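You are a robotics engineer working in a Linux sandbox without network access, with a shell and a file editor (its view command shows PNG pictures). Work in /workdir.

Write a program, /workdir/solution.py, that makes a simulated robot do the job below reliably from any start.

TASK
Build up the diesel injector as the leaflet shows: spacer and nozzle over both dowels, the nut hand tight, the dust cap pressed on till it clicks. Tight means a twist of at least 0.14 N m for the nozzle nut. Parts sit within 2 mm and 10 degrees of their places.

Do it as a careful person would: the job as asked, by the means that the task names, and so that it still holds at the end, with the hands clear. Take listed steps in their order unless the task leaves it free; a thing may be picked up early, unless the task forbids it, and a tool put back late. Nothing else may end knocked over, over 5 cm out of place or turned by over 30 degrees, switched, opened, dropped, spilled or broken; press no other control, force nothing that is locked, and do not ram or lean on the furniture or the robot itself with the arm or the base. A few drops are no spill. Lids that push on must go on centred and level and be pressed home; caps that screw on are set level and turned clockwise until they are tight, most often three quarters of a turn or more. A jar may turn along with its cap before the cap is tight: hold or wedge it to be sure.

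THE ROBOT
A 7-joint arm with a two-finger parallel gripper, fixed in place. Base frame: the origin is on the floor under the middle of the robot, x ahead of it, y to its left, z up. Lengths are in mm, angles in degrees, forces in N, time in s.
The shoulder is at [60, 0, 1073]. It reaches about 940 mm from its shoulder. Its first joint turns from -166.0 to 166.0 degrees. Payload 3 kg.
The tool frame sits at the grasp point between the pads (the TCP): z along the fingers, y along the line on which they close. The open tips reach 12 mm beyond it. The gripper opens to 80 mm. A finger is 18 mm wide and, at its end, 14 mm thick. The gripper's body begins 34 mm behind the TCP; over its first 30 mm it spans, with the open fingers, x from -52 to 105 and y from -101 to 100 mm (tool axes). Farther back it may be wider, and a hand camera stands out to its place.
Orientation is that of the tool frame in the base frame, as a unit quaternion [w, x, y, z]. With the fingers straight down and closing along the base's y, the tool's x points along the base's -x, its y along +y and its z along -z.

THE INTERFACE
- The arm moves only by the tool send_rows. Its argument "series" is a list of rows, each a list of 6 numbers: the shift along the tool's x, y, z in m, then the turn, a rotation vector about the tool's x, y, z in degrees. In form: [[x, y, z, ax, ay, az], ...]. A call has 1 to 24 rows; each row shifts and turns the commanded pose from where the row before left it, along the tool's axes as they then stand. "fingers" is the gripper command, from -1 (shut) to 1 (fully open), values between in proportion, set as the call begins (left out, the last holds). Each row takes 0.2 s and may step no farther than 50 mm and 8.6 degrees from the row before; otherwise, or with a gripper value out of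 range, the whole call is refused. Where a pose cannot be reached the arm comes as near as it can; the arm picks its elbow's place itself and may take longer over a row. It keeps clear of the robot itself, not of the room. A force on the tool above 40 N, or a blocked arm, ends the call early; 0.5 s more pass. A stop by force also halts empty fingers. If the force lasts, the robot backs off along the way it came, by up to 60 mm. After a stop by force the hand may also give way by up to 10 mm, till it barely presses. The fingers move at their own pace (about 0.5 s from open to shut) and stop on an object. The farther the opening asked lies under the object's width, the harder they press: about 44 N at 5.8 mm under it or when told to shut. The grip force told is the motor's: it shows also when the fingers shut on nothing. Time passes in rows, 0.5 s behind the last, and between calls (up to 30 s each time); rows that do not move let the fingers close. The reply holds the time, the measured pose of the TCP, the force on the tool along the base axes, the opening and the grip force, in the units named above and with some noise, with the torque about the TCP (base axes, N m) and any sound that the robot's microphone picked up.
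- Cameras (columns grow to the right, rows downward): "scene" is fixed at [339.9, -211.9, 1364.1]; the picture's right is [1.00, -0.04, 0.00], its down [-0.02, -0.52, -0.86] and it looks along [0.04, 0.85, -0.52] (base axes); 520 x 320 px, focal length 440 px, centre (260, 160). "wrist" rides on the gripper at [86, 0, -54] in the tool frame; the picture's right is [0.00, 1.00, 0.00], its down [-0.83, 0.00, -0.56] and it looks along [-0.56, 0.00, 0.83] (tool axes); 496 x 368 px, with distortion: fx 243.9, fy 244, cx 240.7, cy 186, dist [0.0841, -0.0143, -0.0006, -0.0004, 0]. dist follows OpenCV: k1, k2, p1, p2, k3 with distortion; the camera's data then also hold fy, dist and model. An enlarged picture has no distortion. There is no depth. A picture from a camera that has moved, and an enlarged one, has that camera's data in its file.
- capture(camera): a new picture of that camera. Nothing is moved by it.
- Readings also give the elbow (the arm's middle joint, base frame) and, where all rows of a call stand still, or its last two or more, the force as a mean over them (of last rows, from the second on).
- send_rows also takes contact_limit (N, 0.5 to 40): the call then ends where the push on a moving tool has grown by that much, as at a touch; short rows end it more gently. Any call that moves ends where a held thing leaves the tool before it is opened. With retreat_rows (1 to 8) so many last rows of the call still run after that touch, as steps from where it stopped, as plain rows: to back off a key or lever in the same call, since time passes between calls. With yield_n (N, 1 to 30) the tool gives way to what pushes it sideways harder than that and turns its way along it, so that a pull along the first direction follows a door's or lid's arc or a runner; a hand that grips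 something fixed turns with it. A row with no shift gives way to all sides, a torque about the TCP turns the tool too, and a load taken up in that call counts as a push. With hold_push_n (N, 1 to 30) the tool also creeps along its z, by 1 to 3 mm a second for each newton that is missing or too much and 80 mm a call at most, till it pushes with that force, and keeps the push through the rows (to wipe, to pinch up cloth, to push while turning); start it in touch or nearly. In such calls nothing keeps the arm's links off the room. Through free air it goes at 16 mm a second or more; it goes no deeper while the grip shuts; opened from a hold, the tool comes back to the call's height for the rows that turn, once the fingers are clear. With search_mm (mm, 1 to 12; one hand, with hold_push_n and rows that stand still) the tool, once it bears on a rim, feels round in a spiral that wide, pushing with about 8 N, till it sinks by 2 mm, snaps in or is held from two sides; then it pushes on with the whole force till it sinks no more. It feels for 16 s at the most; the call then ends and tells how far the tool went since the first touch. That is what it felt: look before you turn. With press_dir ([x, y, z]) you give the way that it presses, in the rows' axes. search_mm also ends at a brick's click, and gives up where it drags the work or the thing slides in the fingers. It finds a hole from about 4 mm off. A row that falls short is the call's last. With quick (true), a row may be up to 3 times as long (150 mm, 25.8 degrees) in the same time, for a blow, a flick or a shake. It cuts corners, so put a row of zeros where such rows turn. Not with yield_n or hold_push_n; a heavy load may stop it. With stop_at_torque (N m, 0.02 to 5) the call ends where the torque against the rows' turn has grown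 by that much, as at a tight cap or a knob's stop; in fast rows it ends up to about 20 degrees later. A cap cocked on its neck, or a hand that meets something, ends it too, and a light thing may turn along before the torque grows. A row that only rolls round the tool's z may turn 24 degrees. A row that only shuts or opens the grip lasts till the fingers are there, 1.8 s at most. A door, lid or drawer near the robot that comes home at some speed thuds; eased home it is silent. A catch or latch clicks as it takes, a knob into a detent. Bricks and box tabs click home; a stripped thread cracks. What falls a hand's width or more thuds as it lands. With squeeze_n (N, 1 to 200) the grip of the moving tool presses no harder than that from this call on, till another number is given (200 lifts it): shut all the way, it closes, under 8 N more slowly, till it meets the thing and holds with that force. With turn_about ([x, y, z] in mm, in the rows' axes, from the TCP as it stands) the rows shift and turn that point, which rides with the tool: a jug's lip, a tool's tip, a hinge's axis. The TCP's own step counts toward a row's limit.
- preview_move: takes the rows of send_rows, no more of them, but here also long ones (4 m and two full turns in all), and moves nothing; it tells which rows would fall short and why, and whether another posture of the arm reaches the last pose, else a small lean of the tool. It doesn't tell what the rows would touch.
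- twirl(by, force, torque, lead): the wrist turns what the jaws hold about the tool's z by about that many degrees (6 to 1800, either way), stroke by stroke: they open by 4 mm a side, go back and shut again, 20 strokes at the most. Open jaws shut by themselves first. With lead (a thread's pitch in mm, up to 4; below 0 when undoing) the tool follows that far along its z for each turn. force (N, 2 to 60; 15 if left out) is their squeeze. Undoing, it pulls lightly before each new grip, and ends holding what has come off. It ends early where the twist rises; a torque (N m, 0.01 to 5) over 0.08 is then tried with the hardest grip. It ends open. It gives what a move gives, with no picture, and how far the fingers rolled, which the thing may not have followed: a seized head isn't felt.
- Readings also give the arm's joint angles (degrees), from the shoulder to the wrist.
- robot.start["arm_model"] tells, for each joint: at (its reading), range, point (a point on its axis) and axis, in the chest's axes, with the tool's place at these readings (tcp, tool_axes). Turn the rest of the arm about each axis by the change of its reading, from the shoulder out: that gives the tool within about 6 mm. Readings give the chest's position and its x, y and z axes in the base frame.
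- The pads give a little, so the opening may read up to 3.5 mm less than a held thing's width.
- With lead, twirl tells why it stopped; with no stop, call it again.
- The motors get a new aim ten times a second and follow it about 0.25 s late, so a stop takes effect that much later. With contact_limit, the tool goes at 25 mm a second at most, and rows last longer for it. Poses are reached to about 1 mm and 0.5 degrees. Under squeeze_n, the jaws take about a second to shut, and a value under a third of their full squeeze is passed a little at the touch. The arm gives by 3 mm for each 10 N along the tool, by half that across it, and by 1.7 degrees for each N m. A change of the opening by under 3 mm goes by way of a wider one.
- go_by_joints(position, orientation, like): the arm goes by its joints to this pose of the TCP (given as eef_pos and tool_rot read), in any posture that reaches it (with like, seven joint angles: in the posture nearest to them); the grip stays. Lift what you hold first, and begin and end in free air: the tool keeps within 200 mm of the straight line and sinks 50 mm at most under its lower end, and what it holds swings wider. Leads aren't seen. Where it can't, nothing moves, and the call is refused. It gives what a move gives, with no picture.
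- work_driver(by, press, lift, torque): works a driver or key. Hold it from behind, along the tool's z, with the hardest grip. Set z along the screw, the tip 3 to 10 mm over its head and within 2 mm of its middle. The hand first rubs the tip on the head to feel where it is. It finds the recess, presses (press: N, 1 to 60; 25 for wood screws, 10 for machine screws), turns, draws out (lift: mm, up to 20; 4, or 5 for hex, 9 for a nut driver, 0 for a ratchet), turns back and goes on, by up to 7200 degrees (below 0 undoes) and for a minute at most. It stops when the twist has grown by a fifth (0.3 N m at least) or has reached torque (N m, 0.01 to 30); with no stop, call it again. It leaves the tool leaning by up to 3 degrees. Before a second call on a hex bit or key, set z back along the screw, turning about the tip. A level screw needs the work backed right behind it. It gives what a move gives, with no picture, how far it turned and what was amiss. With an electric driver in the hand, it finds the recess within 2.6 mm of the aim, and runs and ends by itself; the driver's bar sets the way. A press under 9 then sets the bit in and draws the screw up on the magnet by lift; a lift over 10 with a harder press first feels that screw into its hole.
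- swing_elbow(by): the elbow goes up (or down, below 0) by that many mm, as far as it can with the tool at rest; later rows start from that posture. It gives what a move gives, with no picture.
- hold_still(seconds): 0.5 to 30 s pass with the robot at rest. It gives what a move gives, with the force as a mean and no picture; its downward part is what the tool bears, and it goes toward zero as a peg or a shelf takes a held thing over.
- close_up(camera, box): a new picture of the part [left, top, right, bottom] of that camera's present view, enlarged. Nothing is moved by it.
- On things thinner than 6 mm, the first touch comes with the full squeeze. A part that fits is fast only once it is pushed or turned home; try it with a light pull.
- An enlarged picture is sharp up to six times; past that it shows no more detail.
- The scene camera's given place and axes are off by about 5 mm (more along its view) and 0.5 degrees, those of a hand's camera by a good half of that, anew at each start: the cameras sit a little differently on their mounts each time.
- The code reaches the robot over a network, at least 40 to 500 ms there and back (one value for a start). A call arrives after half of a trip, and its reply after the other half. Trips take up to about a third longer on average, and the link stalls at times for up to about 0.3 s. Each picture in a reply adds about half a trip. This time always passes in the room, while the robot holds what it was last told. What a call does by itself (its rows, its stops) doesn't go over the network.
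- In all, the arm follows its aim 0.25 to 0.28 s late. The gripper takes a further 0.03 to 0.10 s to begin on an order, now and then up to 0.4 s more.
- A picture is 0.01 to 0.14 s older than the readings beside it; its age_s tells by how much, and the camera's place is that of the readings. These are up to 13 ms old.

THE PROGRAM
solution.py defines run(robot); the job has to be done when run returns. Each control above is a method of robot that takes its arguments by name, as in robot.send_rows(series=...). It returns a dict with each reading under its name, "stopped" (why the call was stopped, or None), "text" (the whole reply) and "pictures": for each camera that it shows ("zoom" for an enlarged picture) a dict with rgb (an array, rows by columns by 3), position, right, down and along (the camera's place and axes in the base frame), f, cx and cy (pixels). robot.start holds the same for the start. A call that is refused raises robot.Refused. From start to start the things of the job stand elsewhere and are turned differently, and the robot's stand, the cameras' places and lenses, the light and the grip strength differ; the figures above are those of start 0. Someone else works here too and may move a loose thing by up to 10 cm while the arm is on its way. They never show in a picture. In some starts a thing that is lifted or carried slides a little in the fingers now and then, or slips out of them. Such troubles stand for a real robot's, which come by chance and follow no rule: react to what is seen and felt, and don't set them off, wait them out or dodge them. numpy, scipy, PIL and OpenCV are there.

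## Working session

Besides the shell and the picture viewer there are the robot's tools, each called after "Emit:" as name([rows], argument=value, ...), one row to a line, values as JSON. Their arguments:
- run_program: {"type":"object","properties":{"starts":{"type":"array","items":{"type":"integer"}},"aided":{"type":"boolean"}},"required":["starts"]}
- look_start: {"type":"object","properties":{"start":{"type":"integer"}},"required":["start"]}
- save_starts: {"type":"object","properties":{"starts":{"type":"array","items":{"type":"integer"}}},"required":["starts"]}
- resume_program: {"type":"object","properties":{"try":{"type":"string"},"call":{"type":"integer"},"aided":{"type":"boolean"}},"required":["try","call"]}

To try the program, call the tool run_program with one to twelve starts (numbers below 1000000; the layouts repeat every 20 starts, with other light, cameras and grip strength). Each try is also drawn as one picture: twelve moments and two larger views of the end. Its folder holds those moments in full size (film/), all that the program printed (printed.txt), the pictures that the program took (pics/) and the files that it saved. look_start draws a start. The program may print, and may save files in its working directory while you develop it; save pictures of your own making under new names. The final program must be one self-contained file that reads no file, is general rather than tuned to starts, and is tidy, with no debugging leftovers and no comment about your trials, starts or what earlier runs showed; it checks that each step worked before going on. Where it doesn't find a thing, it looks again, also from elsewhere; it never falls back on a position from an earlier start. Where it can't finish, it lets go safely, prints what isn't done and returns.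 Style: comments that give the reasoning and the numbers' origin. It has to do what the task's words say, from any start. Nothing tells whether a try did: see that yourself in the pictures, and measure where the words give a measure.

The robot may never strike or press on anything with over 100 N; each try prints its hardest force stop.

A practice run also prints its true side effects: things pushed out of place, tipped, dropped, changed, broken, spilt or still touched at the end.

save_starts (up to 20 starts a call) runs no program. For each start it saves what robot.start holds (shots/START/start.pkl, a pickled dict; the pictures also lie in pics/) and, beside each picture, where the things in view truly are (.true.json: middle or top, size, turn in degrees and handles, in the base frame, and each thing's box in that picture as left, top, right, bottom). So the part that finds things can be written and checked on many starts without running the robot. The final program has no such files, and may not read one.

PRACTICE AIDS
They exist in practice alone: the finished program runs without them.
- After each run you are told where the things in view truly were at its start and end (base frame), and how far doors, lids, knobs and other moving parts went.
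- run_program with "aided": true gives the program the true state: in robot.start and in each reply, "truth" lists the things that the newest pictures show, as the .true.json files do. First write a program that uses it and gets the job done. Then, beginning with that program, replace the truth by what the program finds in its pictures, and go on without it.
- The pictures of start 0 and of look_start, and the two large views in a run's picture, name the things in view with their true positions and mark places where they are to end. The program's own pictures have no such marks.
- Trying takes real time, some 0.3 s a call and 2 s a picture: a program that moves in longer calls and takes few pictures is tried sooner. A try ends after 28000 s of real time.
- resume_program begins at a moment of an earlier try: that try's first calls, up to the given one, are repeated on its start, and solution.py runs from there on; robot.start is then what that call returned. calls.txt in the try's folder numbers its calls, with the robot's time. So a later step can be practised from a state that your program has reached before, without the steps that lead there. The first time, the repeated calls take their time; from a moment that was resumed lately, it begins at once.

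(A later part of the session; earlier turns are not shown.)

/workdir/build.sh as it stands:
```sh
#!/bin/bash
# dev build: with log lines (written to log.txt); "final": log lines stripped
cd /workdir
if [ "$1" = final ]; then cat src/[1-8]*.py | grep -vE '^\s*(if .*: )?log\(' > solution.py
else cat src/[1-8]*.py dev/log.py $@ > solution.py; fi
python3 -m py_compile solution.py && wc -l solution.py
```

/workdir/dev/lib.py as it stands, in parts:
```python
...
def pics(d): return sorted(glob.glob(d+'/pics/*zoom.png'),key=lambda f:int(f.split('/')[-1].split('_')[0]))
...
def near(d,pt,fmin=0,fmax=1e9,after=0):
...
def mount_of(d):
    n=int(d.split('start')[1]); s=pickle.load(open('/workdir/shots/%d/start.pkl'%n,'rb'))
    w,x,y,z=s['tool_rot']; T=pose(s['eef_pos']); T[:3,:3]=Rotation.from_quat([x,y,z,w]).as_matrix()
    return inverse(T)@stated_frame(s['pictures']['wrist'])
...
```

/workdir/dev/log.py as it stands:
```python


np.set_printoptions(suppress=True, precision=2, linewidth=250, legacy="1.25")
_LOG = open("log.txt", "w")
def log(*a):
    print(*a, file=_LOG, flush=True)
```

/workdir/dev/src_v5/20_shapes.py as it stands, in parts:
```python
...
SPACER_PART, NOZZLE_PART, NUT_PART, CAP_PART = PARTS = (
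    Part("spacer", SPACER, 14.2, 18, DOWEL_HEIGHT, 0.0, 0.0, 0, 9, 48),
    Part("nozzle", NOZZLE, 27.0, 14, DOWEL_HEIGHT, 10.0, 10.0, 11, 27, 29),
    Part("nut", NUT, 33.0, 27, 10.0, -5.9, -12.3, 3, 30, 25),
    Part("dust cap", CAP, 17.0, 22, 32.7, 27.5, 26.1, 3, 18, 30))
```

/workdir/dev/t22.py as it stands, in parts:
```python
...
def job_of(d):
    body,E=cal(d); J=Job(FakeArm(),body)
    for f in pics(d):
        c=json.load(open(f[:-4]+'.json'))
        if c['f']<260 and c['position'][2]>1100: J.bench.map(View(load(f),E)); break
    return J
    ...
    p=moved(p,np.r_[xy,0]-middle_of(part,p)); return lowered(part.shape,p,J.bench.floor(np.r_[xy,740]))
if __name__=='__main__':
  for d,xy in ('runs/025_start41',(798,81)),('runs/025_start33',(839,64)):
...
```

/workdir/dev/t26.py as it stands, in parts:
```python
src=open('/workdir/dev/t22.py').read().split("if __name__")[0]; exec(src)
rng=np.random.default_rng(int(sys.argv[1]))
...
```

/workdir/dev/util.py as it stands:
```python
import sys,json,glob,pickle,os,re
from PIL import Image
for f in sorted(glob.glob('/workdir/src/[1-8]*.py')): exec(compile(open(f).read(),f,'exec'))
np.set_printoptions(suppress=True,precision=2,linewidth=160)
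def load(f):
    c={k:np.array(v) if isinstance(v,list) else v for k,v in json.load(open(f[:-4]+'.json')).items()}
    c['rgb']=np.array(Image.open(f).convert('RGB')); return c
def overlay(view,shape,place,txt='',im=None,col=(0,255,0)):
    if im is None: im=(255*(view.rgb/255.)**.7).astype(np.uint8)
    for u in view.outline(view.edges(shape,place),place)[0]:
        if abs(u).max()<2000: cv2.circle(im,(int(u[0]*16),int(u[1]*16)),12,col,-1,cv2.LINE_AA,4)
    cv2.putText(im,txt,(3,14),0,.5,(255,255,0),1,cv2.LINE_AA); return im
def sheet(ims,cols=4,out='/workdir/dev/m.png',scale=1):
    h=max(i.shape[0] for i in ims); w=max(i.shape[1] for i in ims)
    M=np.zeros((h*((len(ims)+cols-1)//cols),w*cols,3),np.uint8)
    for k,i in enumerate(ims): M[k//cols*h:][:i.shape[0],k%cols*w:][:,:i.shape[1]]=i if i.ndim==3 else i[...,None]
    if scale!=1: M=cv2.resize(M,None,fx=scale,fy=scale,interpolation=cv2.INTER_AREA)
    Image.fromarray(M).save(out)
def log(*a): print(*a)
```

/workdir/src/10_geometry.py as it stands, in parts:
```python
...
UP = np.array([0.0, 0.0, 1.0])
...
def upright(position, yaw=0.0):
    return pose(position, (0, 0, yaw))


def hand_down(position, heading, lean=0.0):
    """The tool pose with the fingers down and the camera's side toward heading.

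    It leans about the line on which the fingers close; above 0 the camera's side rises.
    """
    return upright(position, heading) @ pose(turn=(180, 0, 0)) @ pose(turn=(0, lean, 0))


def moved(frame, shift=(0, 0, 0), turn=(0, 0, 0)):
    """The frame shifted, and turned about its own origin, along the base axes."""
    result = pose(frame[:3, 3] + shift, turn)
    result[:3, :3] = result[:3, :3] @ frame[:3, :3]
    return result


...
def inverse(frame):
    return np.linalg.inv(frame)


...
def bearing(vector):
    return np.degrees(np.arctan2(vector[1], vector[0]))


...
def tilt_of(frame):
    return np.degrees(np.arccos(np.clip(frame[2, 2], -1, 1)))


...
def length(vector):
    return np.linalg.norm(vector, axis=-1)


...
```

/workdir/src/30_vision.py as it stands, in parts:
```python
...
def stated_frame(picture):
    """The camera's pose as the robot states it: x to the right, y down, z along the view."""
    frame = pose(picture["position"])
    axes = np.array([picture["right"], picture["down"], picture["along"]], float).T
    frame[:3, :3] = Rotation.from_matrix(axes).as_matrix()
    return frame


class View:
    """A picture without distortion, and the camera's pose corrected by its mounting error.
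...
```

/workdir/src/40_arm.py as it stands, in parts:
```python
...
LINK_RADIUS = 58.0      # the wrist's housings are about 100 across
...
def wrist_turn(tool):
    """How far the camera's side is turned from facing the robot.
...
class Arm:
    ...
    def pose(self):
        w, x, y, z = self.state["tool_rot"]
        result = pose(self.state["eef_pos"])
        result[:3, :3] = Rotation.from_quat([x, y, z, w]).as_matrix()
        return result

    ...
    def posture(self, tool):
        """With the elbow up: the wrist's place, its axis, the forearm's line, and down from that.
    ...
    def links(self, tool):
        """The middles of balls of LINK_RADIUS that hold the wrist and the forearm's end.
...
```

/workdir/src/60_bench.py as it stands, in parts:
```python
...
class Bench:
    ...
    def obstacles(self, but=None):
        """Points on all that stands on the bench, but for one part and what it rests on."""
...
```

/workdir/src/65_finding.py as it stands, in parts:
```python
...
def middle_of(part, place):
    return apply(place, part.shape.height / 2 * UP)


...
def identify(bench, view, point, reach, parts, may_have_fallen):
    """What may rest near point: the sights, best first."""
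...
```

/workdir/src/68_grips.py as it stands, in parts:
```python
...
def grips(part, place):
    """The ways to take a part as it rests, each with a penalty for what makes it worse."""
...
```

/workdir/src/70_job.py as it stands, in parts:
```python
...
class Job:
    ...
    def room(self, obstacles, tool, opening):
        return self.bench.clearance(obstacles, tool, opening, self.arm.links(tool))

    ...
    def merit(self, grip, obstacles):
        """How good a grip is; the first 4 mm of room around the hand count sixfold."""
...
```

```bash
cd /workdir && cat > dev/t27.py <<'EOF'
src=open('/workdir/dev/t22.py').read().split("if __name__")[0]; exec(src)
j=job_of('runs/034_start108'); B=j.bench; B.built=47.6
ob=B.obstacles()
def rep(t,o=39):
    D=cdist(j.arm.links(t),ob); return round(j.room(ob,t,o),1),(D.min(1)-LINK_RADIUS).round(),round(length(j.arm.posture(t)[0]-j.arm.shoulder))
held=inverse(hand_down((0,0,0),0,48))@upright((0,0,-36))
t=hand_down((738,544,768),221,-34); t=moved(t,np.array([741,547,761])-middle_of(NUT_PART,t@held))
for dz in 0,15,30,45,60: print('harness',dz,rep(moved(t,dz*UP)))
# the pose the program took in 027_108
d='runs/027_start108'; E=pose([-3.57,-0.14,0.32]); M=mount_of('runs/x_start8') if os.path.exists('shots/8') else None
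for n in 244,248:
    c=json.load(open(d+'/pics/%d_zoom.json'%n)); T=stated_frame(c)@inverse(M)
    print(n,T[:3,3],'lean',round(np.degrees(np.arcsin(T[2,0]))),'wrist',round(wrist_turn(T)),rep(T))
print('grip',rep(moved(T,-12*UP)))
v=View(load(d+'/pics/244_zoom.png'),E)
for s,p,q in identify(B,v,np.array([744,549,753.]),12,[NUT_PART],[NUT_PART])[:1]: print(s,q[:3,3],middle_of(p,q),bearing(q[:3,2]),tilt_of(q))
B.loose={NUT_PART:q}; ob=B.obstacles(but=NUT_PART)
r=sorted(((j.merit(g,ob),g) for g in grips(NUT_PART,q)),key=lambda e:-e[0])[:6]
for m,g in r: print(round(m,1),g.tool[:3,3],'lean',round(np.degrees(np.arcsin(g.tool[2,0]))),'wrist',round(wrist_turn(g.tool)),g.opening,rep(g.tool,g.opening))
EOF
OMP_NUM_THREADS=1 OPENBLAS_NUM_THREADS=1 python3 dev/t27.py
```

```text
harness 0 (np.float64(-40.2), array([ 27., -32., -40., -14.,  42.]), 697)
harness 15 (np.float64(-38.7), array([ 38., -32., -39.,  -2.,  53.]), 693)
harness 30 (np.float64(-29.1), array([ 50., -25., -29.,  11.,  65.]), 690)
harness 45 (np.float64(-16.3), array([ 63., -14., -16.,  24.,  77.]), 686)
harness 60 (np.float64(-2.3), array([76., -1., -2., 38., 90.]), 684)
244 [719.03 527.93 821.66] lean -15 wrist 15 (np.float64(43.8), array([131.,  57.,  57.,  78., 112.]), 711)
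248 [720.12 527.13 779.14] lean -15 wrist 15 (np.float64(17.3), array([100.,  21.,  17.,  36.,  71.]), 717)
grip (np.float64(6.8), array([93., 12.,  7., 22., 58.]), 719)
1.3337993271946305 [747.47 562.63 753.45] [733.58 544.93 753.45] -128.11900799087314 90.01251990712878
-40.2 [719.69 527.23 765.86] lean -15 wrist 16 32.8 (np.float64(5.2), array([91., 10.,  5., 22., 58.]), 719)
-46.9 [710.25 534.64 765.86] lean -15 wrist 15 56.8 (np.float64(3.8), array([87.,  4.,  5., 26., 64.]), 716)
-48.5 [710.25 534.64 765.86] lean -15 wrist 27 60.8 (np.float64(8.9), array([92., 11.,  9., 26., 62.]), 719)
-51.2 [719.69 527.23 765.86] lean -15 wrist 4 36.8 (np.float64(3.3), array([87.,  4.,  3., 21., 58.]), 718)
-55.8 [719.69 527.23 765.86] lean 15 wrist 184 36.8 (np.float64(3.3), array([87.,  4.,  3., 21., 58.]), 718)
-57.1 [719.69 527.23 765.86] lean 15 wrist 196 32.8 (np.float64(5.2), array([91., 10.,  5., 22., 58.]), 719)
```

```bash
cd /workdir && ./build.sh final && awk 'length>100' solution.py && python3 /tmp/lint.py; cp solution.py dev/final_v2.py; diff dev/final_v1.py solution.py
```

```text
1615 solution.py
unused def run
483a484
> UPPER_ARM, FOREARM = 327.0, 393.0       # from the robot's arm model
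608,609c609,610
<         The sizes are those of the robot's arm model: the upper arm is 327 long, the forearm 393
<         with its axis 12 degrees off that line, and the wrist lies 207 behind the TCP and 88 aside.
---
>         In the robot's arm model the forearm's axis is 12 degrees off the line from elbow to wrist,
>         and the wrist lies 207 behind the TCP and 88 aside.
616c617
<                 min(1, (393 ** 2 + stretch ** 2 - 327 ** 2) / (2 * 393 * stretch)))
---
>                 min(1, (FOREARM ** 2 + stretch ** 2 - UPPER_ARM ** 2) / (2 * FOREARM * stretch)))
634a636,638
>         stretch = length(wrist - self.shoulder)
>         if stretch > UPPER_ARM + FOREARM:
>             return np.inf
638c642
<         return (max(0, length(wrist - self.shoulder) - 665) / 2 + max(0, -5 - bend, bend - 105)
---
>         return (max(0, stretch - 665) / 2 + max(0, -5 - bend, bend - 105)
1078,1079c1082,1083
< def tips_over(tool, floor):
<     """The tool pose, raised if need be to keep the fingertips 1.5 above the floor."""
---
> def tips_over(tool, floor, gap=1.5):
>     """The tool pose, raised if need be to keep the fingertips that gap above the floor."""
1081c1085
<     return moved(tool, max(0, floor + 1.5 - lowest) * UP)
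---
>     return moved(tool, max(0, floor + gap - lowest) * UP)
1094,1096c1098,1103
<         for lean in 0, -12, 12, -24, 24:
<             yield Hold(place[:3, 3] + (part.grip + 6 * hidden) * UP, yaw_of(place) + turn, lean,
<                        part.width, shallowest, abs(lean) / 2 + 5 * hidden)
---
>         for lean in 0, -12, 12, -24, 24, -33, 36, 48:       # a leaning hand reaches farther
>             # Its fingers' corners must stay as high as the tips of upright ones.
>             tool = tips_over(hand_down(place[:3, 3], 0, lean), place[2, 3],
>                              part.grip - FINGERTIP + 6 * hidden)
>             yield Hold(tool[:3, 3], yaw_of(place) + turn, lean, part.width, shallowest,
>                        abs(lean) / 2 + 5 * hidden)
1444c1451,1452
<         if tilt_of(self.arm.pose @ self.held) > 30:
---
>         # Under a hand that leans far the camera can't measure the part well, so it is taken anew.
>         if tilt_of(self.arm.pose @ self.held) > 30 or tilt_of(self.arm.pose) < 150:
```

Emit:
run_program(starts=[112,113,114,115,116,117,118,119,120,121,122,123], aided=false)

```text
start 112: the program ran to its end; ended at 980 s after 465 calls; force stops 0; side effects: none; picture: runs/035_start112/film.png
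truly, at the start (base frame, mm): spacer disc middle [282.0, 706.0, 749.0], turned -106.0 degrees; injector nozzle middle [438.0, 577.0, 759.0], turned -151.0 degrees; nozzle nut middle [582.0, 456.0, 762.0], turned 42.0 degrees; red dust cap middle [282.0, 389.0, 753.0], turned -179.0 degrees; white nozzle tray middle [259.0, 684.0, 746.0], turned -44.0 degrees
truly, at the end (base frame, mm): nozzle nut middle [378.0, 477.0, 856.0], turned 67.0 degrees; red dust cap middle [378.0, 477.0, 885.0], turned 39.0 degrees; leaflet middle [575.0, 678.0, 873.0], turned -41.0 degrees; white nut tray middle [516.0, 318.0, 746.0], turned -45.0 degrees; white nozzle tray middle [259.0, 684.0, 746.0], turned -44.0 degrees

start 113: the program ran to its end; ended at 477 s after 206 calls; force stops 0; side effects: none; picture: runs/035_start113/film.png
truly, at the start (base frame, mm): spacer disc middle [785.0, 91.0, 745.0], turned -148.0 degrees; injector nozzle middle [775.0, 20.0, 759.0], turned 135.0 degrees; nozzle nut middle [530.0, 48.0, 762.0], turned -17.0 degrees; red dust cap middle [600.0, -30.0, 753.0], turned 65.0 degrees
truly, at the end (base frame, mm): nozzle nut middle [655.0, 70.0, 856.0], turned 20.0 degrees; red dust cap middle [655.0, 70.0, 885.0], turned 75.0 degrees; white nut tray middle [640.0, -140.0, 746.0], turned -90.0 degrees; white nozzle tray middle [640.0, 280.0, 746.0], turned -90.0 degrees; leaflet middle [947.0, 0.0, 873.0], turned -92.0 degrees

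start 114: the program ran to its end; ended at 401 s after 194 calls; force stops 0; side effects: none; picture: runs/035_start114/film.png
truly, at the start (base frame, mm): spacer disc middle [474.0, 284.0, 745.0], turned -33.0 degrees; injector nozzle middle [392.0, 619.0, 763.0], turned -79.0 degrees; nozzle nut middle [469.0, 566.0, 762.0], turned -29.0 degrees; red dust cap middle [410.0, 309.0, 753.0], turned 120.0 degrees; white nut tray middle [622.0, 283.0, 746.0], turned -45.0 degrees
truly, at the end (base frame, mm): nozzle nut middle [484.0, 442.0, 856.0], turned -2.0 degrees; red dust cap middle [484.0, 442.0, 885.0], turned 127.0 degrees; white nut tray middle [622.0, 283.0, 746.0], turned -45.0 degrees; white nozzle tray middle [367.0, 637.0, 746.0], turned -54.0 degrees; leaflet middle [761.0, 601.0, 873.0], turned -33.0 degrees

start 115: the program ran to its end; ended at 628 s after 328 calls; force stops 0; side effects: none; picture: runs/035_start115/film.png
truly, at the start (base frame, mm): spacer disc middle [288.0, 431.0, 745.0], turned 122.0 degrees; injector nozzle middle [291.0, 799.0, 759.0], turned 85.0 degrees; nozzle nut middle [352.0, 312.0, 762.0], turned 47.0 degrees; red dust cap middle [495.0, 583.0, 753.0], turned -119.0 degrees
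truly, at the end (base frame, mm): nozzle nut middle [414.0, 513.0, 856.0], turned 66.0 degrees; red dust cap middle [414.0, 513.0, 885.0], turned -104.0 degrees; leaflet middle [561.0, 757.0, 873.0], turned -36.0 degrees; white nozzle tray middle [254.0, 651.0, 746.0], turned -45.0 degrees; white nut tray middle [551.0, 354.0, 746.0], turned -45.0 degrees

start 116: the program ran to its end; ended at 844 s after 394 calls; force stops 0; side effects: none; picture: runs/035_start116/film.png
truly, at the start (base frame, mm): spacer disc middle [301.0, 634.0, 745.0], turned -8.0 degrees; injector nozzle middle [337.0, 725.0, 759.0], turned -63.0 degrees; nozzle nut middle [517.0, 392.0, 766.0], turned 137.0 degrees; red dust cap middle [320.0, 322.0, 753.0], turned -93.0 degrees; white nozzle tray middle [184.0, 651.0, 746.0], turned -45.0 degrees
truly, at the end (base frame, mm): nozzle nut middle [343.0, 513.0, 857.0], turned 141.0 degrees; red dust cap middle [343.0, 513.0, 885.0], turned -34.0 degrees; leaflet middle [567.0, 698.0, 873.0], turned -44.0 degrees; white nozzle tray middle [184.0, 651.0, 746.0], turned -45.0 degrees; white nut tray middle [532.0, 412.0, 746.0], turned -12.0 degrees

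start 117: the program ran to its end; ended at 423 s after 219 calls; force stops 0; side effects: none; picture: runs/035_start117/film.png
truly, at the start (base frame, mm): spacer disc middle [528.0, 564.0, 745.0], turned -132.0 degrees; injector nozzle middle [339.0, 694.0, 763.0], turned 72.0 degrees; nozzle nut middle [373.0, 377.0, 762.0], turned -170.0 degrees; red dust cap middle [602.0, 493.0, 753.0], turned 58.0 degrees
truly, at the end (base frame, mm): nozzle nut middle [414.0, 513.0, 856.0], turned -175.0 degrees; red dust cap middle [414.0, 513.0, 885.0], turned 72.0 degrees; white nut tray middle [551.0, 354.0, 746.0], turned -45.0 degrees; leaflet middle [667.0, 676.0, 873.0], turned -43.0 degrees; white nozzle tray middle [261.0, 697.0, 746.0], turned -72.0 degrees

start 118: the program ran to its end; ended at 405 s after 220 calls; force stops 0; side effects: none; picture: runs/035_start118/film.png
truly, at the start (base frame, mm): spacer disc middle [475.0, 104.0, 745.0], turned -125.0 degrees; injector nozzle middle [447.0, -15.0, 759.0], turned -176.0 degrees; nozzle nut middle [397.0, 15.0, 762.0], turned -58.0 degrees; red dust cap middle [395.0, -46.0, 753.0], turned 157.0 degrees; white nozzle tray middle [540.0, 230.0, 746.0], turned -90.0 degrees
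truly, at the end (base frame, mm): nozzle nut middle [555.0, 20.0, 856.0], turned -44.0 degrees; red dust cap middle [555.0, 20.0, 885.0], turned 161.0 degrees; leaflet middle [813.0, 74.0, 873.0], turned -84.0 degrees; white nut tray middle [540.0, -190.0, 746.0], turned -90.0 degrees; white nozzle tray middle [540.0, 230.0, 746.0], turned -90.0 degrees

start 119: the program ran to its end; ended at 449 s after 237 calls; force stops 0; side effects: none; picture: runs/035_start119/film.png
truly, at the start (base frame, mm): spacer disc middle [341.0, 458.0, 745.0], turned 113.0 degrees; injector nozzle middle [410.0, 663.0, 759.0], turned 28.0 degrees; nozzle nut middle [438.0, 428.0, 762.0], turned 82.0 degrees; red dust cap middle [598.0, 303.0, 757.0], turned 64.0 degrees; white nut tray middle [550.0, 317.0, 746.0], turned -49.0 degrees
truly, at the end (base frame, mm): nozzle nut middle [449.0, 548.0, 856.0], turned 63.0 degrees; red dust cap middle [449.0, 548.0, 885.0], turned 29.0 degrees; white nozzle tray middle [290.0, 686.0, 746.0], turned -45.0 degrees; white nut tray middle [550.0, 317.0, 746.0], turned -49.0 degrees; leaflet middle [753.0, 668.0, 873.0], turned -41.0 degrees

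start 120: the program ran to its end; ended at 521 s after 257 calls; force stops 0; side effects: none; picture: runs/035_start120/film.png
truly, at the start (base frame, mm): spacer disc middle [447.0, 406.0, 745.0], turned 110.0 degrees; injector nozzle middle [507.0, 624.0, 759.0], turned -77.0 degrees; nozzle nut middle [388.0, 477.0, 762.0], turned -130.0 degrees; red dust cap middle [637.0, 489.0, 753.0], turned 179.0 degrees; white nozzle tray middle [361.0, 615.0, 746.0], turned -45.0 degrees
truly, at the end (base frame, mm): nozzle nut middle [520.0, 477.0, 856.0], turned 179.0 degrees; red dust cap middle [520.0, 477.0, 885.0], turned -122.0 degrees; leaflet middle [644.0, 717.0, 873.0], turned -49.0 degrees; white nut tray middle [658.0, 318.0, 746.0], turned -45.0 degrees; white nozzle tray middle [361.0, 615.0, 746.0], turned -45.0 degrees

start 121: the program ran to its end; ended at 667 s after 272 calls; force stops 0; side effects: none; picture: runs/035_start121/film.png
truly, at the start (base frame, mm): spacer disc middle [578.0, 398.0, 745.0], turned -161.0 degrees; injector nozzle middle [768.0, 165.0, 759.0], turned 18.0 degrees; nozzle nut middle [738.0, 49.0, 762.0], turned -61.0 degrees; red dust cap middle [514.0, -6.0, 753.0], turned 107.0 degrees; white nozzle tray middle [640.0, 280.0, 746.0], turned -90.0 degrees
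truly, at the end (base frame, mm): nozzle nut middle [655.0, 70.0, 856.0], turned -39.0 degrees; red dust cap middle [655.0, 70.0, 885.0], turned 120.0 degrees; leaflet middle [934.0, 59.0, 873.0], turned -79.0 degrees; white nut tray middle [640.0, -140.0, 746.0], turned -90.0 degrees; white nozzle tray middle [640.0, 280.0, 746.0], turned -90.0 degrees

start 122: the program ran to its end; ended at 574 s after 248 calls; force stops 0; side effects: none; picture: runs/035_start122/film.png
truly, at the start (base frame, mm): spacer disc middle [361.0, 622.0, 745.0], turned -92.0 degrees; injector nozzle middle [300.0, 686.0, 759.0], turned 147.0 degrees; nozzle nut middle [244.0, 406.0, 762.0], turned 4.0 degrees; red dust cap middle [95.0, 493.0, 753.0], turned -5.0 degrees; white nut tray middle [375.0, 460.0, 746.0], turned -45.0 degrees
truly, at the end (base frame, mm): nozzle nut middle [237.0, 619.0, 856.0], turned 84.0 degrees; red dust cap middle [237.0, 619.0, 885.0], turned -10.0 degrees; leaflet middle [455.0, 811.0, 873.0], turned -58.0 degrees; white nozzle tray middle [78.0, 757.0, 746.0], turned -45.0 degrees; white nut tray middle [375.0, 460.0, 746.0], turned -45.0 degrees

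start 123: the program ran to its end; ended at 629 s after 259 calls; force stops 0; side effects: none; picture: runs/035_start123/film.png
truly, at the start (base frame, mm): spacer disc middle [324.0, 602.0, 745.0], turned -42.0 degrees; injector nozzle middle [123.0, 455.0, 759.0], turned -85.0 degrees; nozzle nut middle [432.0, 568.0, 762.0], turned -106.0 degrees; red dust cap middle [553.0, 318.0, 757.0], turned 158.0 degrees; white nut tray middle [521.0, 350.0, 746.0], turned -67.0 degrees; white nozzle tray middle [220.0, 614.0, 746.0], turned -79.0 degrees; leaflet middle [636.0, 576.0, 873.0], turned -42.0 degrees
truly, at the end (base frame, mm): nozzle nut middle [343.0, 442.0, 856.0], turned 127.0 degrees; red dust cap middle [343.0, 442.0, 885.0], turned 144.0 degrees; white nut tray middle [521.0, 350.0, 746.0], turned -67.0 degrees; white nozzle tray middle [220.0, 614.0, 746.0], turned -79.0 degrees; leaflet middle [636.0, 576.0, 873.0], turned -42.0 degrees
```

View /workdir/runs/035_start112/film.png

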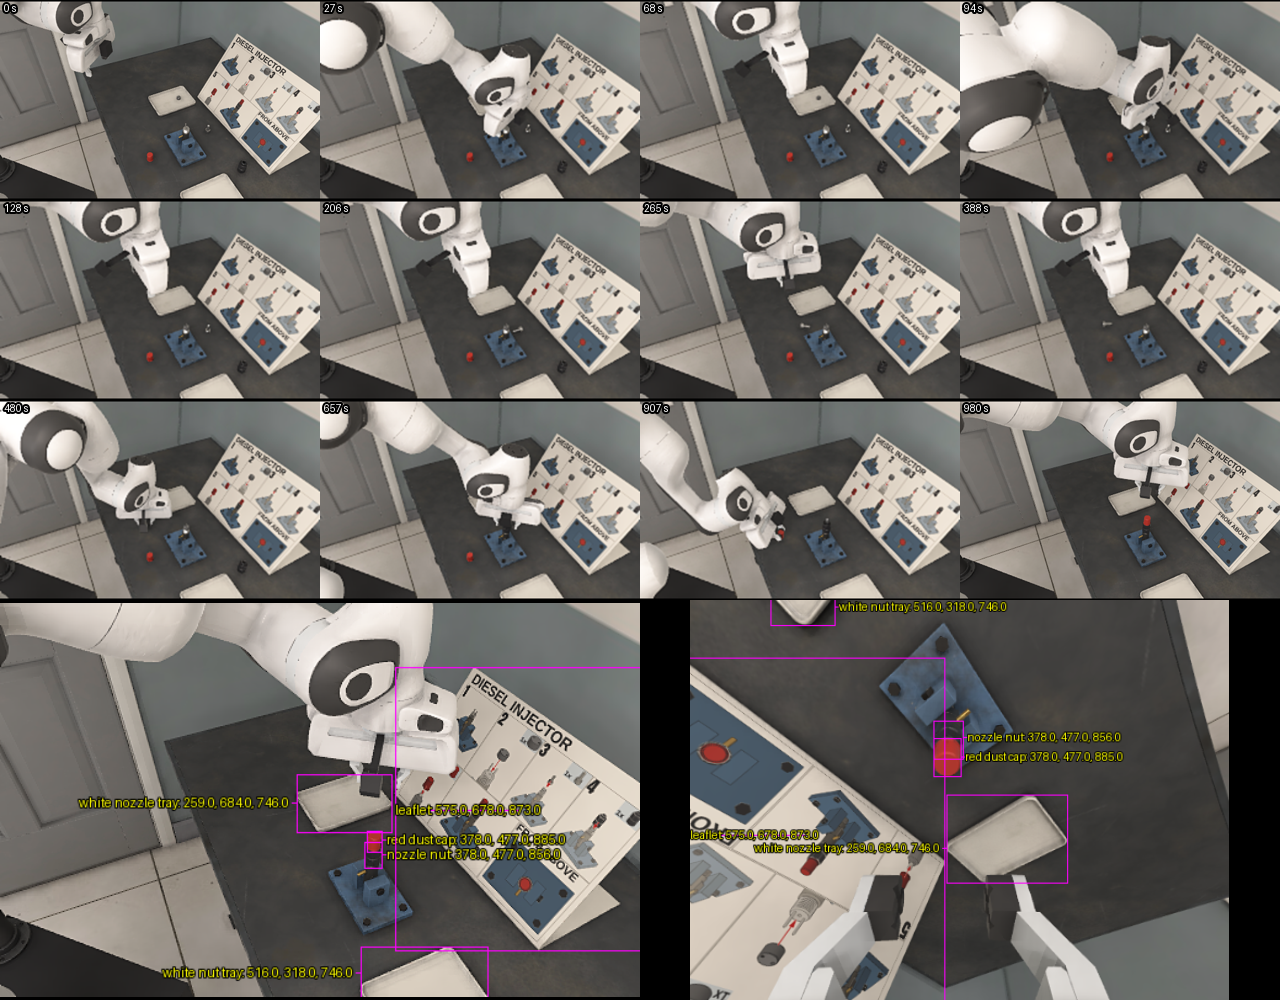

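```bash
cd /workdir; cmp solution.py dev/final_v2.py && echo same; for d in runs/035_start*; do echo -n "$d printed: "; wc -c < $d/printed.txt; done | tr '\n' ';'; echo; cat > dev/t28.py <<'EOF'
exec(open('/workdir/dev/lib.py').read())
M=mount_of('runs/x_start8')
for d in sorted(glob.glob('runs/035_start*')):
    calls=[l.split() for l in open(d+'/calls.txt') if l[0].isdigit()]
    cu=[i for i,c in enumerate(calls) if c[3]=='close_up']; P=pics(d); assert len(cu)==len(P),(len(cu),len(P))
    T=[stated_frame(json.load(open(f[:-4]+'.json')))@inverse(M) for f in P]; F=[json.load(open(f[:-4]+'.json'))['f'] for f in P]
    body=T[2][:2,3]; out=[]
    for k,t in enumerate(T):
        if k<8: continue
        z=t[2,3]; lean=round(np.degrees(np.arcsin(t[2,0])))
        if F[k]<260: s='|S'
        elif length(t[:2,3]-body)<45 and z<1000: s='inj'
        elif z<803:
            n=[c[3] for c in calls[cu[k]+1:cu[k+1]]]
            s='near(%d,%d l%d n%d%s)'%(t[0,3],t[1,3],lean,n.count('send_rows'),' PUT' if 'preview_move' in n else '')
        elif z<860: s='ab'
        else: continue
        if not out or out[-1]!=s: out.append(s)
    print(d[-3:],' '.join(out))
EOF
python3 dev/t28.py
```

```text
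same
runs/035_start112 printed: 0;runs/035_start113 printed: 0;runs/035_start114 printed: 0;runs/035_start115 printed: 0;runs/035_start116 printed: 0;runs/035_start117 printed: 0;runs/035_start118 printed: 0;runs/035_start119 printed: 0;runs/035_start120 printed: 0;runs/035_start121 printed: 0;runs/035_start122 printed: 0;runs/035_start123 printed: 0;
112 |S ab near(283,705 l0 n5) inj |S ab near(439,576 l0 n9) |S ab near(409,568 l1 n11 PUT) |S ab near(283,541 l0 n14 PUT) |S ab near(220,532 l-25 n15 PUT) |S ab near(209,522 l0 n5) inj |S ab near(583,455 l0 n5) inj |S ab |S ab near(205,432 l0 n8) inj |S ab near(296,429 l-15 n9 PUT) |S ab near(219,371 l48 n17 PUT) ab near(224,445 l0 n7) inj
113 |S ab near(785,90 l0 n5) inj |S ab near(774,18 l0 n5) inj |S ab near(529,46 l0 n5) inj |S ab near(600,-30 l0 n5) inj
114 |S ab near(473,286 l0 n5) inj |S ab near(392,620 l0 n5) inj |S ab near(467,566 l0 n5) inj |S ab near(410,309 l0 n5) inj
115 |S ab near(288,431 l0 n7) inj |S ab near(290,798 l36 n16 PUT) |S ab near(261,479 l0 n5) inj |S ab near(353,311 l0 n5) inj |S ab near(496,582 l0 n5) inj
116 |S ab |S ab near(373,611 l0 n6) inj |S ab near(337,726 l-12 n7) inj |S ab near(516,393 l0 n5) inj |S ab near(320,321 l0 n9) |S ab near(598,164 l-33 n13 PUT) |S ab near(591,164 l0 n6) |S ab near(590,165 l0 n6) inj
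117 |S ab near(528,563 l0 n5) inj |S ab near(338,694 l0 n5) inj |S ab near(373,378 l0 n5) inj |S ab near(602,492 l0 n5) inj
118 |S ab near(475,102 l0 n5) inj |S ab near(448,-15 l0 n5) inj |S ab near(399,15 l0 n6) inj |S ab near(395,-46 l0 n7) inj
119 |S ab near(339,459 l0 n5) inj |S ab near(408,663 l0 n5) inj |S ab near(437,429 l0 n5) inj |S ab near(597,304 l0 n5) inj
120 |S ab near(446,407 l0 n8) |S ab near(426,379 l0 n5) inj |S ab near(506,626 l-12 n6) inj |S ab near(386,478 l0 n7) |S ab near(386,479 l0 n5) inj |S ab near(636,490 l0 n5) inj
121 |S ab near(579,398 l0 n5) inj |S ab near(769,164 l0 n5) inj |S ab near(738,48 l12 n5) inj |S ab near(515,-6 l0 n5) inj
122 |S ab near(360,621 l0 n5) inj |S ab near(300,685 l0 n5) inj |S ab near(244,405 l0 n5) inj |S ab near(95,492 l0 n5) inj
123 |S ab near(327,603 l0 n5) inj |S ab near(123,454 l0 n5) inj |S ab |S ab near(427,478 l0 n6) inj |S ab near(552,317 l-12 n5) inj
```

Emit:
run_program(starts=[124,125,126,127,128,129,130,131,144,148,149,140], aided=false)

```text
start 124: the program ran to its end; ended at 838 s after 513 calls; force stops 0; side effects: none; picture: runs/036_start124/film.png
truly, at the start (base frame, mm): spacer disc middle [560.0, 222.0, 745.0], turned -86.0 degrees; injector nozzle middle [681.0, 44.0, 759.0], turned 4.0 degrees; nozzle nut middle [851.0, -116.0, 766.0], turned -165.0 degrees; red dust cap middle [848.0, 119.0, 753.0], turned 48.0 degrees
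truly, at the end (base frame, mm): nozzle nut middle [755.0, 120.0, 856.0], turned -36.0 degrees; red dust cap middle [755.0, 120.0, 885.0], turned -48.0 degrees; white nut tray middle [791.0, -82.0, 746.0], turned -101.0 degrees; white nozzle tray middle [740.0, 330.0, 746.0], turned -90.0 degrees; leaflet middle [1062.0, 147.0, 873.0], turned -74.0 degrees

start 125: the program ran to its end; ended at 390 s after 220 calls; force stops 0; side effects: none; picture: runs/036_start125/film.png
truly, at the start (base frame, mm): spacer disc middle [689.0, 126.0, 745.0], turned -32.0 degrees; injector nozzle middle [765.0, 78.0, 759.0], turned -64.0 degrees; nozzle nut middle [744.0, 135.0, 762.0], turned 97.0 degrees; red dust cap middle [771.0, -41.0, 753.0], turned 63.0 degrees; white nozzle tray middle [640.0, 230.0, 746.0], turned -90.0 degrees
truly, at the end (base frame, mm): nozzle nut middle [655.0, 20.0, 856.0], turned 136.0 degrees; red dust cap middle [655.0, 20.0, 885.0], turned 88.0 degrees; leaflet middle [923.0, -63.0, 873.0], turned -85.0 degrees; white nut tray middle [640.0, -190.0, 746.0], turned -90.0 degrees; white nozzle tray middle [640.0, 230.0, 746.0], turned -90.0 degrees

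start 126: the program ran to its end; ended at 425 s after 217 calls; force stops 0; side effects: none; picture: runs/036_start126/film.png
truly, at the start (base frame, mm): spacer disc middle [316.0, 563.0, 749.0], turned -45.0 degrees; injector nozzle middle [385.0, 584.0, 759.0], turned -27.0 degrees; nozzle nut middle [362.0, 334.0, 762.0], turned 147.0 degrees; red dust cap middle [439.0, 320.0, 753.0], turned -176.0 degrees; white nozzle tray middle [273.0, 511.0, 746.0], turned -45.0 degrees; white nut tray middle [552.0, 283.0, 746.0], turned -45.0 degrees; leaflet middle [519.0, 721.0, 873.0], turned -42.0 degrees
truly, at the end (base frame, mm): nozzle nut middle [414.0, 442.0, 856.0], turned -179.0 degrees; red dust cap middle [414.0, 442.0, 885.0], turned -175.0 degrees; white nozzle tray middle [273.0, 511.0, 746.0], turned -45.0 degrees; white nut tray middle [552.0, 283.0, 746.0], turned -45.0 degrees; leaflet middle [519.0, 721.0, 873.0], turned -42.0 degrees

start 127: the program ran to its end; ended at 456 s after 225 calls; force stops 1, the hardest at 40 N; side effects: none; picture: runs/036_start127/film.png
truly, at the start (base frame, mm): spacer disc middle [206.0, 685.0, 745.0], turned 71.0 degrees; injector nozzle middle [458.0, 603.0, 759.0], turned 69.0 degrees; nozzle nut middle [341.0, 443.0, 762.0], turned 143.0 degrees; red dust cap middle [406.0, 400.0, 753.0], turned -136.0 degrees
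truly, at the end (base frame, mm): nozzle nut middle [449.0, 477.0, 856.0], turned -179.0 degrees; red dust cap middle [449.0, 477.0, 885.0], turned -87.0 degrees; white nut tray middle [587.0, 318.0, 746.0], turned -45.0 degrees; white nozzle tray middle [290.0, 615.0, 746.0], turned -45.0 degrees; leaflet middle [689.0, 654.0, 873.0], turned -56.0 degrees

start 128: the program ran to its end; ended at 414 s after 243 calls; force stops 0; side effects: none; picture: runs/036_start128/film.png
truly, at the start (base frame, mm): spacer disc middle [566.0, 610.0, 745.0], turned -77.0 degrees; injector nozzle middle [523.0, 351.0, 759.0], turned 90.0 degrees; nozzle nut middle [670.0, 498.0, 762.0], turned 152.0 degrees; red dust cap middle [551.0, 260.0, 753.0], turned 130.0 degrees
truly, at the end (base frame, mm): nozzle nut middle [555.0, 442.0, 856.0], turned 174.0 degrees; red dust cap middle [555.0, 442.0, 885.0], turned 154.0 degrees; white nozzle tray middle [462.0, 628.0, 746.0], turned -75.0 degrees; white nut tray middle [693.0, 283.0, 746.0], turned -45.0 degrees; leaflet middle [784.0, 666.0, 873.0], turned -36.0 degrees

start 129: the program ran to its end; ended at 773 s after 424 calls; force stops 0; side effects: none; picture: runs/036_start129/film.png
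truly, at the start (base frame, mm): spacer disc middle [516.0, 548.0, 745.0], turned 140.0 degrees; injector nozzle middle [267.0, 477.0, 759.0], turned -163.0 degrees; nozzle nut middle [321.0, 528.0, 762.0], turned -41.0 degrees; red dust cap middle [590.0, 285.0, 753.0], turned 9.0 degrees
truly, at the end (base frame, mm): nozzle nut middle [414.0, 583.0, 856.0], turned -171.0 degrees; red dust cap middle [414.0, 583.0, 885.0], turned -43.0 degrees; leaflet middle [622.0, 776.0, 873.0], turned -40.0 degrees; white nut tray middle [551.0, 424.0, 746.0], turned -45.0 degrees; white nozzle tray middle [254.0, 721.0, 746.0], turned -45.0 degrees

start 130: the program ran to its end; ended at 678 s after 326 calls; force stops 0; side effects: none; picture: runs/036_start130/film.png
truly, at the start (base frame, mm): spacer disc middle [224.0, 434.0, 745.0], turned -126.0 degrees; injector nozzle middle [255.0, 479.0, 759.0], turned -153.0 degrees; nozzle nut middle [194.0, 500.0, 762.0], turned 14.0 degrees; red dust cap middle [344.0, 634.0, 753.0], turned 31.0 degrees; white nut tray middle [481.0, 354.0, 746.0], turned -45.0 degrees
truly, at the end (base frame, mm): nozzle nut middle [343.0, 513.0, 856.0], turned -50.0 degrees; red dust cap middle [343.0, 513.0, 885.0], turned 81.0 degrees; leaflet middle [444.0, 742.0, 873.0], turned -46.0 degrees; white nut tray middle [481.0, 354.0, 746.0], turned -45.0 degrees; white nozzle tray middle [184.0, 651.0, 746.0], turned -45.0 degrees

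start 131: the program ran to its end; ended at 541 s after 273 calls; force stops 0; side effects: none; picture: runs/036_start131/film.png
truly, at the start (base frame, mm): spacer disc middle [128.0, 401.0, 745.0], turned -35.0 degrees; injector nozzle middle [332.0, 234.0, 759.0], turned 154.0 degrees; nozzle nut middle [373.0, 216.0, 762.0], turned 49.0 degrees; red dust cap middle [410.0, 264.0, 753.0], turned 109.0 degrees; white nozzle tray middle [219.0, 544.0, 746.0], turned -45.0 degrees; leaflet middle [576.0, 618.0, 873.0], turned -52.0 degrees
truly, at the end (base frame, mm): nozzle nut middle [378.0, 407.0, 856.0], turned 122.0 degrees; red dust cap middle [378.0, 407.0, 885.0], turned 70.0 degrees; leaflet middle [576.0, 618.0, 873.0], turned -52.0 degrees; white nozzle tray middle [219.0, 544.0, 746.0], turned -45.0 degrees; white nut tray middle [516.0, 247.0, 746.0], turned -45.0 degrees

start 144: the program ran to its end; ended at 1884 s after 856 calls; force stops 0; side effects: none; picture: runs/036_start144/film.png
truly, at the start (base frame, mm): spacer disc middle [560.0, 222.0, 745.0], turned -86.0 degrees; injector nozzle middle [681.0, 44.0, 759.0], turned 4.0 degrees; nozzle nut middle [850.0, -117.0, 766.0], turned -165.0 degrees; red dust cap middle [848.0, 118.0, 753.0], turned 48.0 degrees
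truly, at the end (base frame, mm): nozzle nut middle [755.0, 120.0, 856.0], turned 24.0 degrees; red dust cap middle [755.0, 120.0, 885.0], turned -49.0 degrees; white nut tray middle [791.0, -82.0, 746.0], turned -101.0 degrees; white nozzle tray middle [740.0, 330.0, 746.0], turned -90.0 degrees; leaflet middle [1062.0, 147.0, 873.0], turned -75.0 degrees

start 148: the program ran to its end; ended at 1530 s after 564 calls; force stops 0; side effects: none; picture: runs/036_start148/film.png
truly, at the start (base frame, mm): spacer disc middle [566.0, 610.0, 745.0], turned -77.0 degrees; injector nozzle middle [523.0, 351.0, 759.0], turned 90.0 degrees; nozzle nut middle [670.0, 498.0, 762.0], turned 152.0 degrees; red dust cap middle [551.0, 260.0, 753.0], turned 130.0 degrees
truly, at the end (base frame, mm): nozzle nut middle [555.0, 442.0, 856.0], turned -68.0 degrees; red dust cap middle [555.0, 442.0, 885.0], turned 162.0 degrees; white nozzle tray middle [462.0, 628.0, 746.0], turned -75.0 degrees; white nut tray middle [693.0, 283.0, 746.0], turned -45.0 degrees; leaflet middle [784.0, 666.0, 873.0], turned -36.0 degrees

start 149: the program ran to its end; ended at 373 s after 210 calls; force stops 0; side effects: none; picture: runs/036_start149/film.png
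truly, at the start (base frame, mm): spacer disc middle [516.0, 548.0, 745.0], turned 140.0 degrees; injector nozzle middle [267.0, 477.0, 759.0], turned -163.0 degrees; nozzle nut middle [321.0, 528.0, 762.0], turned -41.0 degrees; red dust cap middle [590.0, 285.0, 753.0], turned 9.0 degrees; white nut tray middle [551.0, 424.0, 746.0], turned -45.0 degrees
truly, at the end (base frame, mm): nozzle nut middle [414.0, 583.0, 856.0], turned 9.0 degrees; red dust cap middle [414.0, 583.0, 885.0], turned 37.0 degrees; leaflet middle [622.0, 776.0, 873.0], turned -40.0 degrees; white nozzle tray middle [254.0, 721.0, 746.0], turned -45.0 degrees; white nut tray middle [551.0, 424.0, 746.0], turned -45.0 degrees

start 140: the program ran to its end; ended at 431 s after 215 calls; force stops 0; side effects: none; picture: runs/036_start140/film.png
truly, at the start (base frame, mm): spacer disc middle [447.0, 406.0, 745.0], turned 110.0 degrees; injector nozzle middle [506.0, 624.0, 759.0], turned -77.0 degrees; nozzle nut middle [387.0, 477.0, 762.0], turned -130.0 degrees; red dust cap middle [637.0, 489.0, 753.0], turned 179.0 degrees
truly, at the end (base frame, mm): nozzle nut middle [520.0, 477.0, 856.0], turned 175.0 degrees; red dust cap middle [520.0, 477.0, 885.0], turned -143.0 degrees; leaflet middle [644.0, 717.0, 873.0], turned -49.0 degrees; white nozzle tray middle [361.0, 615.0, 746.0], turned -45.0 degrees; white nut tray middle [658.0, 318.0, 746.0], turned -45.0 degrees
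```

```bash
cd /workdir; for d in runs/036_start*; do echo -n "$d printed: "; wc -c < $d/printed.txt; done | tr '\n' ';'; echo; sed -i 's/035_start/036_start/' dev/t28.py; python3 dev/t28.py
```

```text
runs/036_start124 printed: 0;runs/036_start125 printed: 0;runs/036_start126 printed: 0;runs/036_start127 printed: 0;runs/036_start128 printed: 0;runs/036_start129 printed: 0;runs/036_start130 printed: 0;runs/036_start131 printed: 0;runs/036_start140 printed: 0;runs/036_start144 printed: 0;runs/036_start148 printed: 0;runs/036_start149 printed: 0;
124 |S ab near(559,222 l-1 n7) inj |S ab near(680,45 l-1 n6) inj |S ab near(850,-116 l-13 n6) inj |S ab near(622,33 l0 n10) inj |S ab near(683,87 l0 n5) inj |S ab near(846,119 l0 n5) inj
125 |S ab near(689,125 l0 n5) inj |S ab near(765,78 l0 n5) inj |S ab near(745,134 l0 n5) inj |S ab near(772,-41 l0 n6) inj
126 |S ab near(316,562 l0 n5) inj |S ab near(385,585 l0 n5) inj |S ab near(362,333 l0 n5) inj |S ab near(439,320 l0 n5) inj
127 |S ab near(206,684 l0 n5) inj |S ab near(458,603 l0 n5) inj |S ab near(342,442 l0 n6) inj |S ab near(407,399 l0 n5) inj
128 |S ab near(569,610 l-24 n4) |S ab near(569,609 l24 n7) inj |S ab near(524,351 l0 n5) inj |S ab near(671,497 l-12 n6) inj |S ab near(551,260 l0 n5) inj
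129 |S ab near(514,549 l0 n8) inj |S ab near(505,494 l15 n12 PUT) |S ab near(391,423 l0 n5) inj |S ab near(266,479 l0 n5) inj |S ab near(321,529 l0 n7) |S ab near(324,478 l-33 n13 PUT) |S ab near(378,435 l0 n8) inj |S ab near(322,496 l-25 n14 PUT) |S ab near(376,434 l0 n5) inj |S ab near(590,286 l0 n8) |S ab near(570,319 l0 n5) inj
130 |S ab near(223,435 l0 n4) |S ab near(276,371 l0 n5) inj |S ab near(255,479 l0 n5) inj |S ab near(194,501 l0 n7) |S ab near(208,523 l1 n13 PUT) |S ab near(175,497 l40 n14 PUT) |S ab near(175,490 l0 n5) inj |S ab near(345,634 l0 n5) inj
131 |S ab near(128,401 l0 n5) inj |S ab near(332,233 l0 n5) inj |S ab near(373,216 l0 n6) inj |S ab near(410,264 l1 n8) inj
140 |S ab near(448,406 l0 n5) inj |S ab near(507,625 l-12 n6) inj |S ab near(387,479 l0 n6) inj |S ab near(638,490 l0 n5) inj
144 |S ab near(560,222 l0 n8) |S ab near(595,207 l0 n5) inj |S ab near(681,44 l0 n5) inj |S ab near(849,-117 l-24 n8) inj |S ab near(619,-29 l-25 n10 PUT) |S ab near(633,-39 l-25 n9 PUT) |S ab |S ab near(626,-157 l-33 n9 PUT) |S ab near(568,-214 l48 n12 PUT) |S ab near(623,-82 l0 n7) |S ab near(637,-115 l-33 n13 PUT) |S ab near(622,-80 l0 n5) inj |S ab near(846,118 l0 n5) inj
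148 |S ab near(569,611 l-24 n4) |S ab near(569,611 l24 n7) inj |S ab near(521,352 l0 n5) inj |S ab near(669,498 l-12 n7) |S ab near(619,472 l10 n15 PUT) |S ab near(399,412 l-33 n8 PUT) |S ab near(275,461 l-1 n12 PUT) |S ab near(315,495 l-33 n12 PUT) |S ab near(314,495 l0 n7) |S ab near(269,483 l-33 n12 PUT) |S ab near(303,511 l0 n8) |S ab near(354,535 l-25 n14 PUT) |S ab near(319,502 l0 n5) inj |S ab near(549,260 l0 n5) inj
149 |S ab near(515,548 l0 n5) inj |S ab near(267,477 l0 n5) inj |S ab near(320,528 l0 n5) inj |S ab near(589,285 l0 n5) inj
```

```bash
cd /workdir && cat > dev/t29.py <<'EOF'
exec(open('/workdir/dev/lib.py').read())
M=mount_of('runs/x_start8')
def seq(d):
    calls=[l.split() for l in open(d+'/calls.txt') if l[0].isdigit()]
    P=iter(pics(d)); out=[]; last=0
    for c in calls:
        t=float(c[1]); f=None
        if c[3]=='close_up':
            f=next(P); T=stated_frame(json.load(open(f[:-4]+'.json')))@inverse(M); out.append((t,f,T,'[%s z%.0f]'%(c[0],T[2,3])))
        else: out.append((t,None,None,'%s%.1f'%({'send_rows':'','preview_move':'p','twirl':'T'}.get(c[3],c[3]),t-last)))
        last=t
    return out
s=seq('runs/036_start127'); print(' '.join(x[3] for x in s[26:]))
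s=seq('runs/036_start124'); ims=[]
k=[i for i,x in enumerate(s) if x[1] and x[2][2,3]<803 and length(x[2][:2,3]-(850,-116))<15][0]
for t,f,T,_ in s[k:]:
    if f and T[2,3]<990 and len(ims)<24:
        im=np.array(Image.open(f).convert('RGB')); im=(255*(im/255.)**.7).astype(np.uint8); cv2.putText(im,'%.0fs z%.0f'%(t,T[2,3]),(3,24),0,.9,(255,255,0),2); ims.append(im)
sheet(ims,cols=6,scale=.6)
EOF
python3 dev/t29.py
```

```text
2.7 2.7 1.1 1.1 [31 z1100] [32 z1100] [33 z1100] [34 z1100] [35 z1100] [36 z1100] [37 z1100] [38 z1100] [39 z1100] p6.8 1.3 3.8 1.8 1.9 [45 z807] 5.0 1.1 1.1 [49 z765] 2.8 1.3 2.6 4.5 1.0 [55 z900] 2.3 1.0 1.1 1.1 1.1 1.1 1.1 1.1 1.0 1.1 1.1 1.1 1.1 3.9 1.1 [71 z860] 2.2 1.2 1.1 1.1 [76 z922] 2.4 2.7 2.6 go_by_joints2.3 1.3 1.0 [83 z1100] [84 z1100] [85 z1100] [86 z1100] p5.5 1.5 2.6 1.7 1.1 1.0 [93 z821] 4.4 1.1 1.1 [97 z778] 2.9 1.3 2.6 2.8 1.1 [103 z913] 2.3 1.1 1.0 1.1 1.1 1.1 1.1 1.1 1.1 1.0 1.1 1.1 1.1 2.8 1.0 [119 z883] 2.0 1.3 1.1 1.1 [124 z924] 2.1 2.9 1.5 1.0 [129 z1100] [130 z1100] [131 z1100] p1.8 1.3 1.8 1.7 1.1 [137 z827] 3.6 1.1 [140 z785] 2.6 1.2 1.1 2.9 2.1 1.1 [147 z949] 3.8 1.0 1.2 1.0 1.1 1.1 1.1 1.1 1.1 1.1 1.0 1.1 1.1 3.1 1.0 [163 z873] 2.4 1.3 1.1 1.1 [168 z923] 2.0 2.8 T65.7 T45.6 1.1 1.2 1.1 1.1 [177 z925] 1.9 2.2 1.7 1.1 [182 z1100] [183 z1100] p5.0 1.3 1.8 1.7 1.0 [189 z811] 3.8 1.0 [192 z769] 3.2 1.3 2.9 2.2 1.1 [198 z931] 2.6 1.1 1.1 1.1 1.1 1.0 1.1 1.1 1.1 1.1 1.1 1.1 1.1 2.6 1.1 [214 z889] 1.4 1.1 1.1 1.1 1.0 1.7 1.3 1.1 1.1 [224 z927] 2.0
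```

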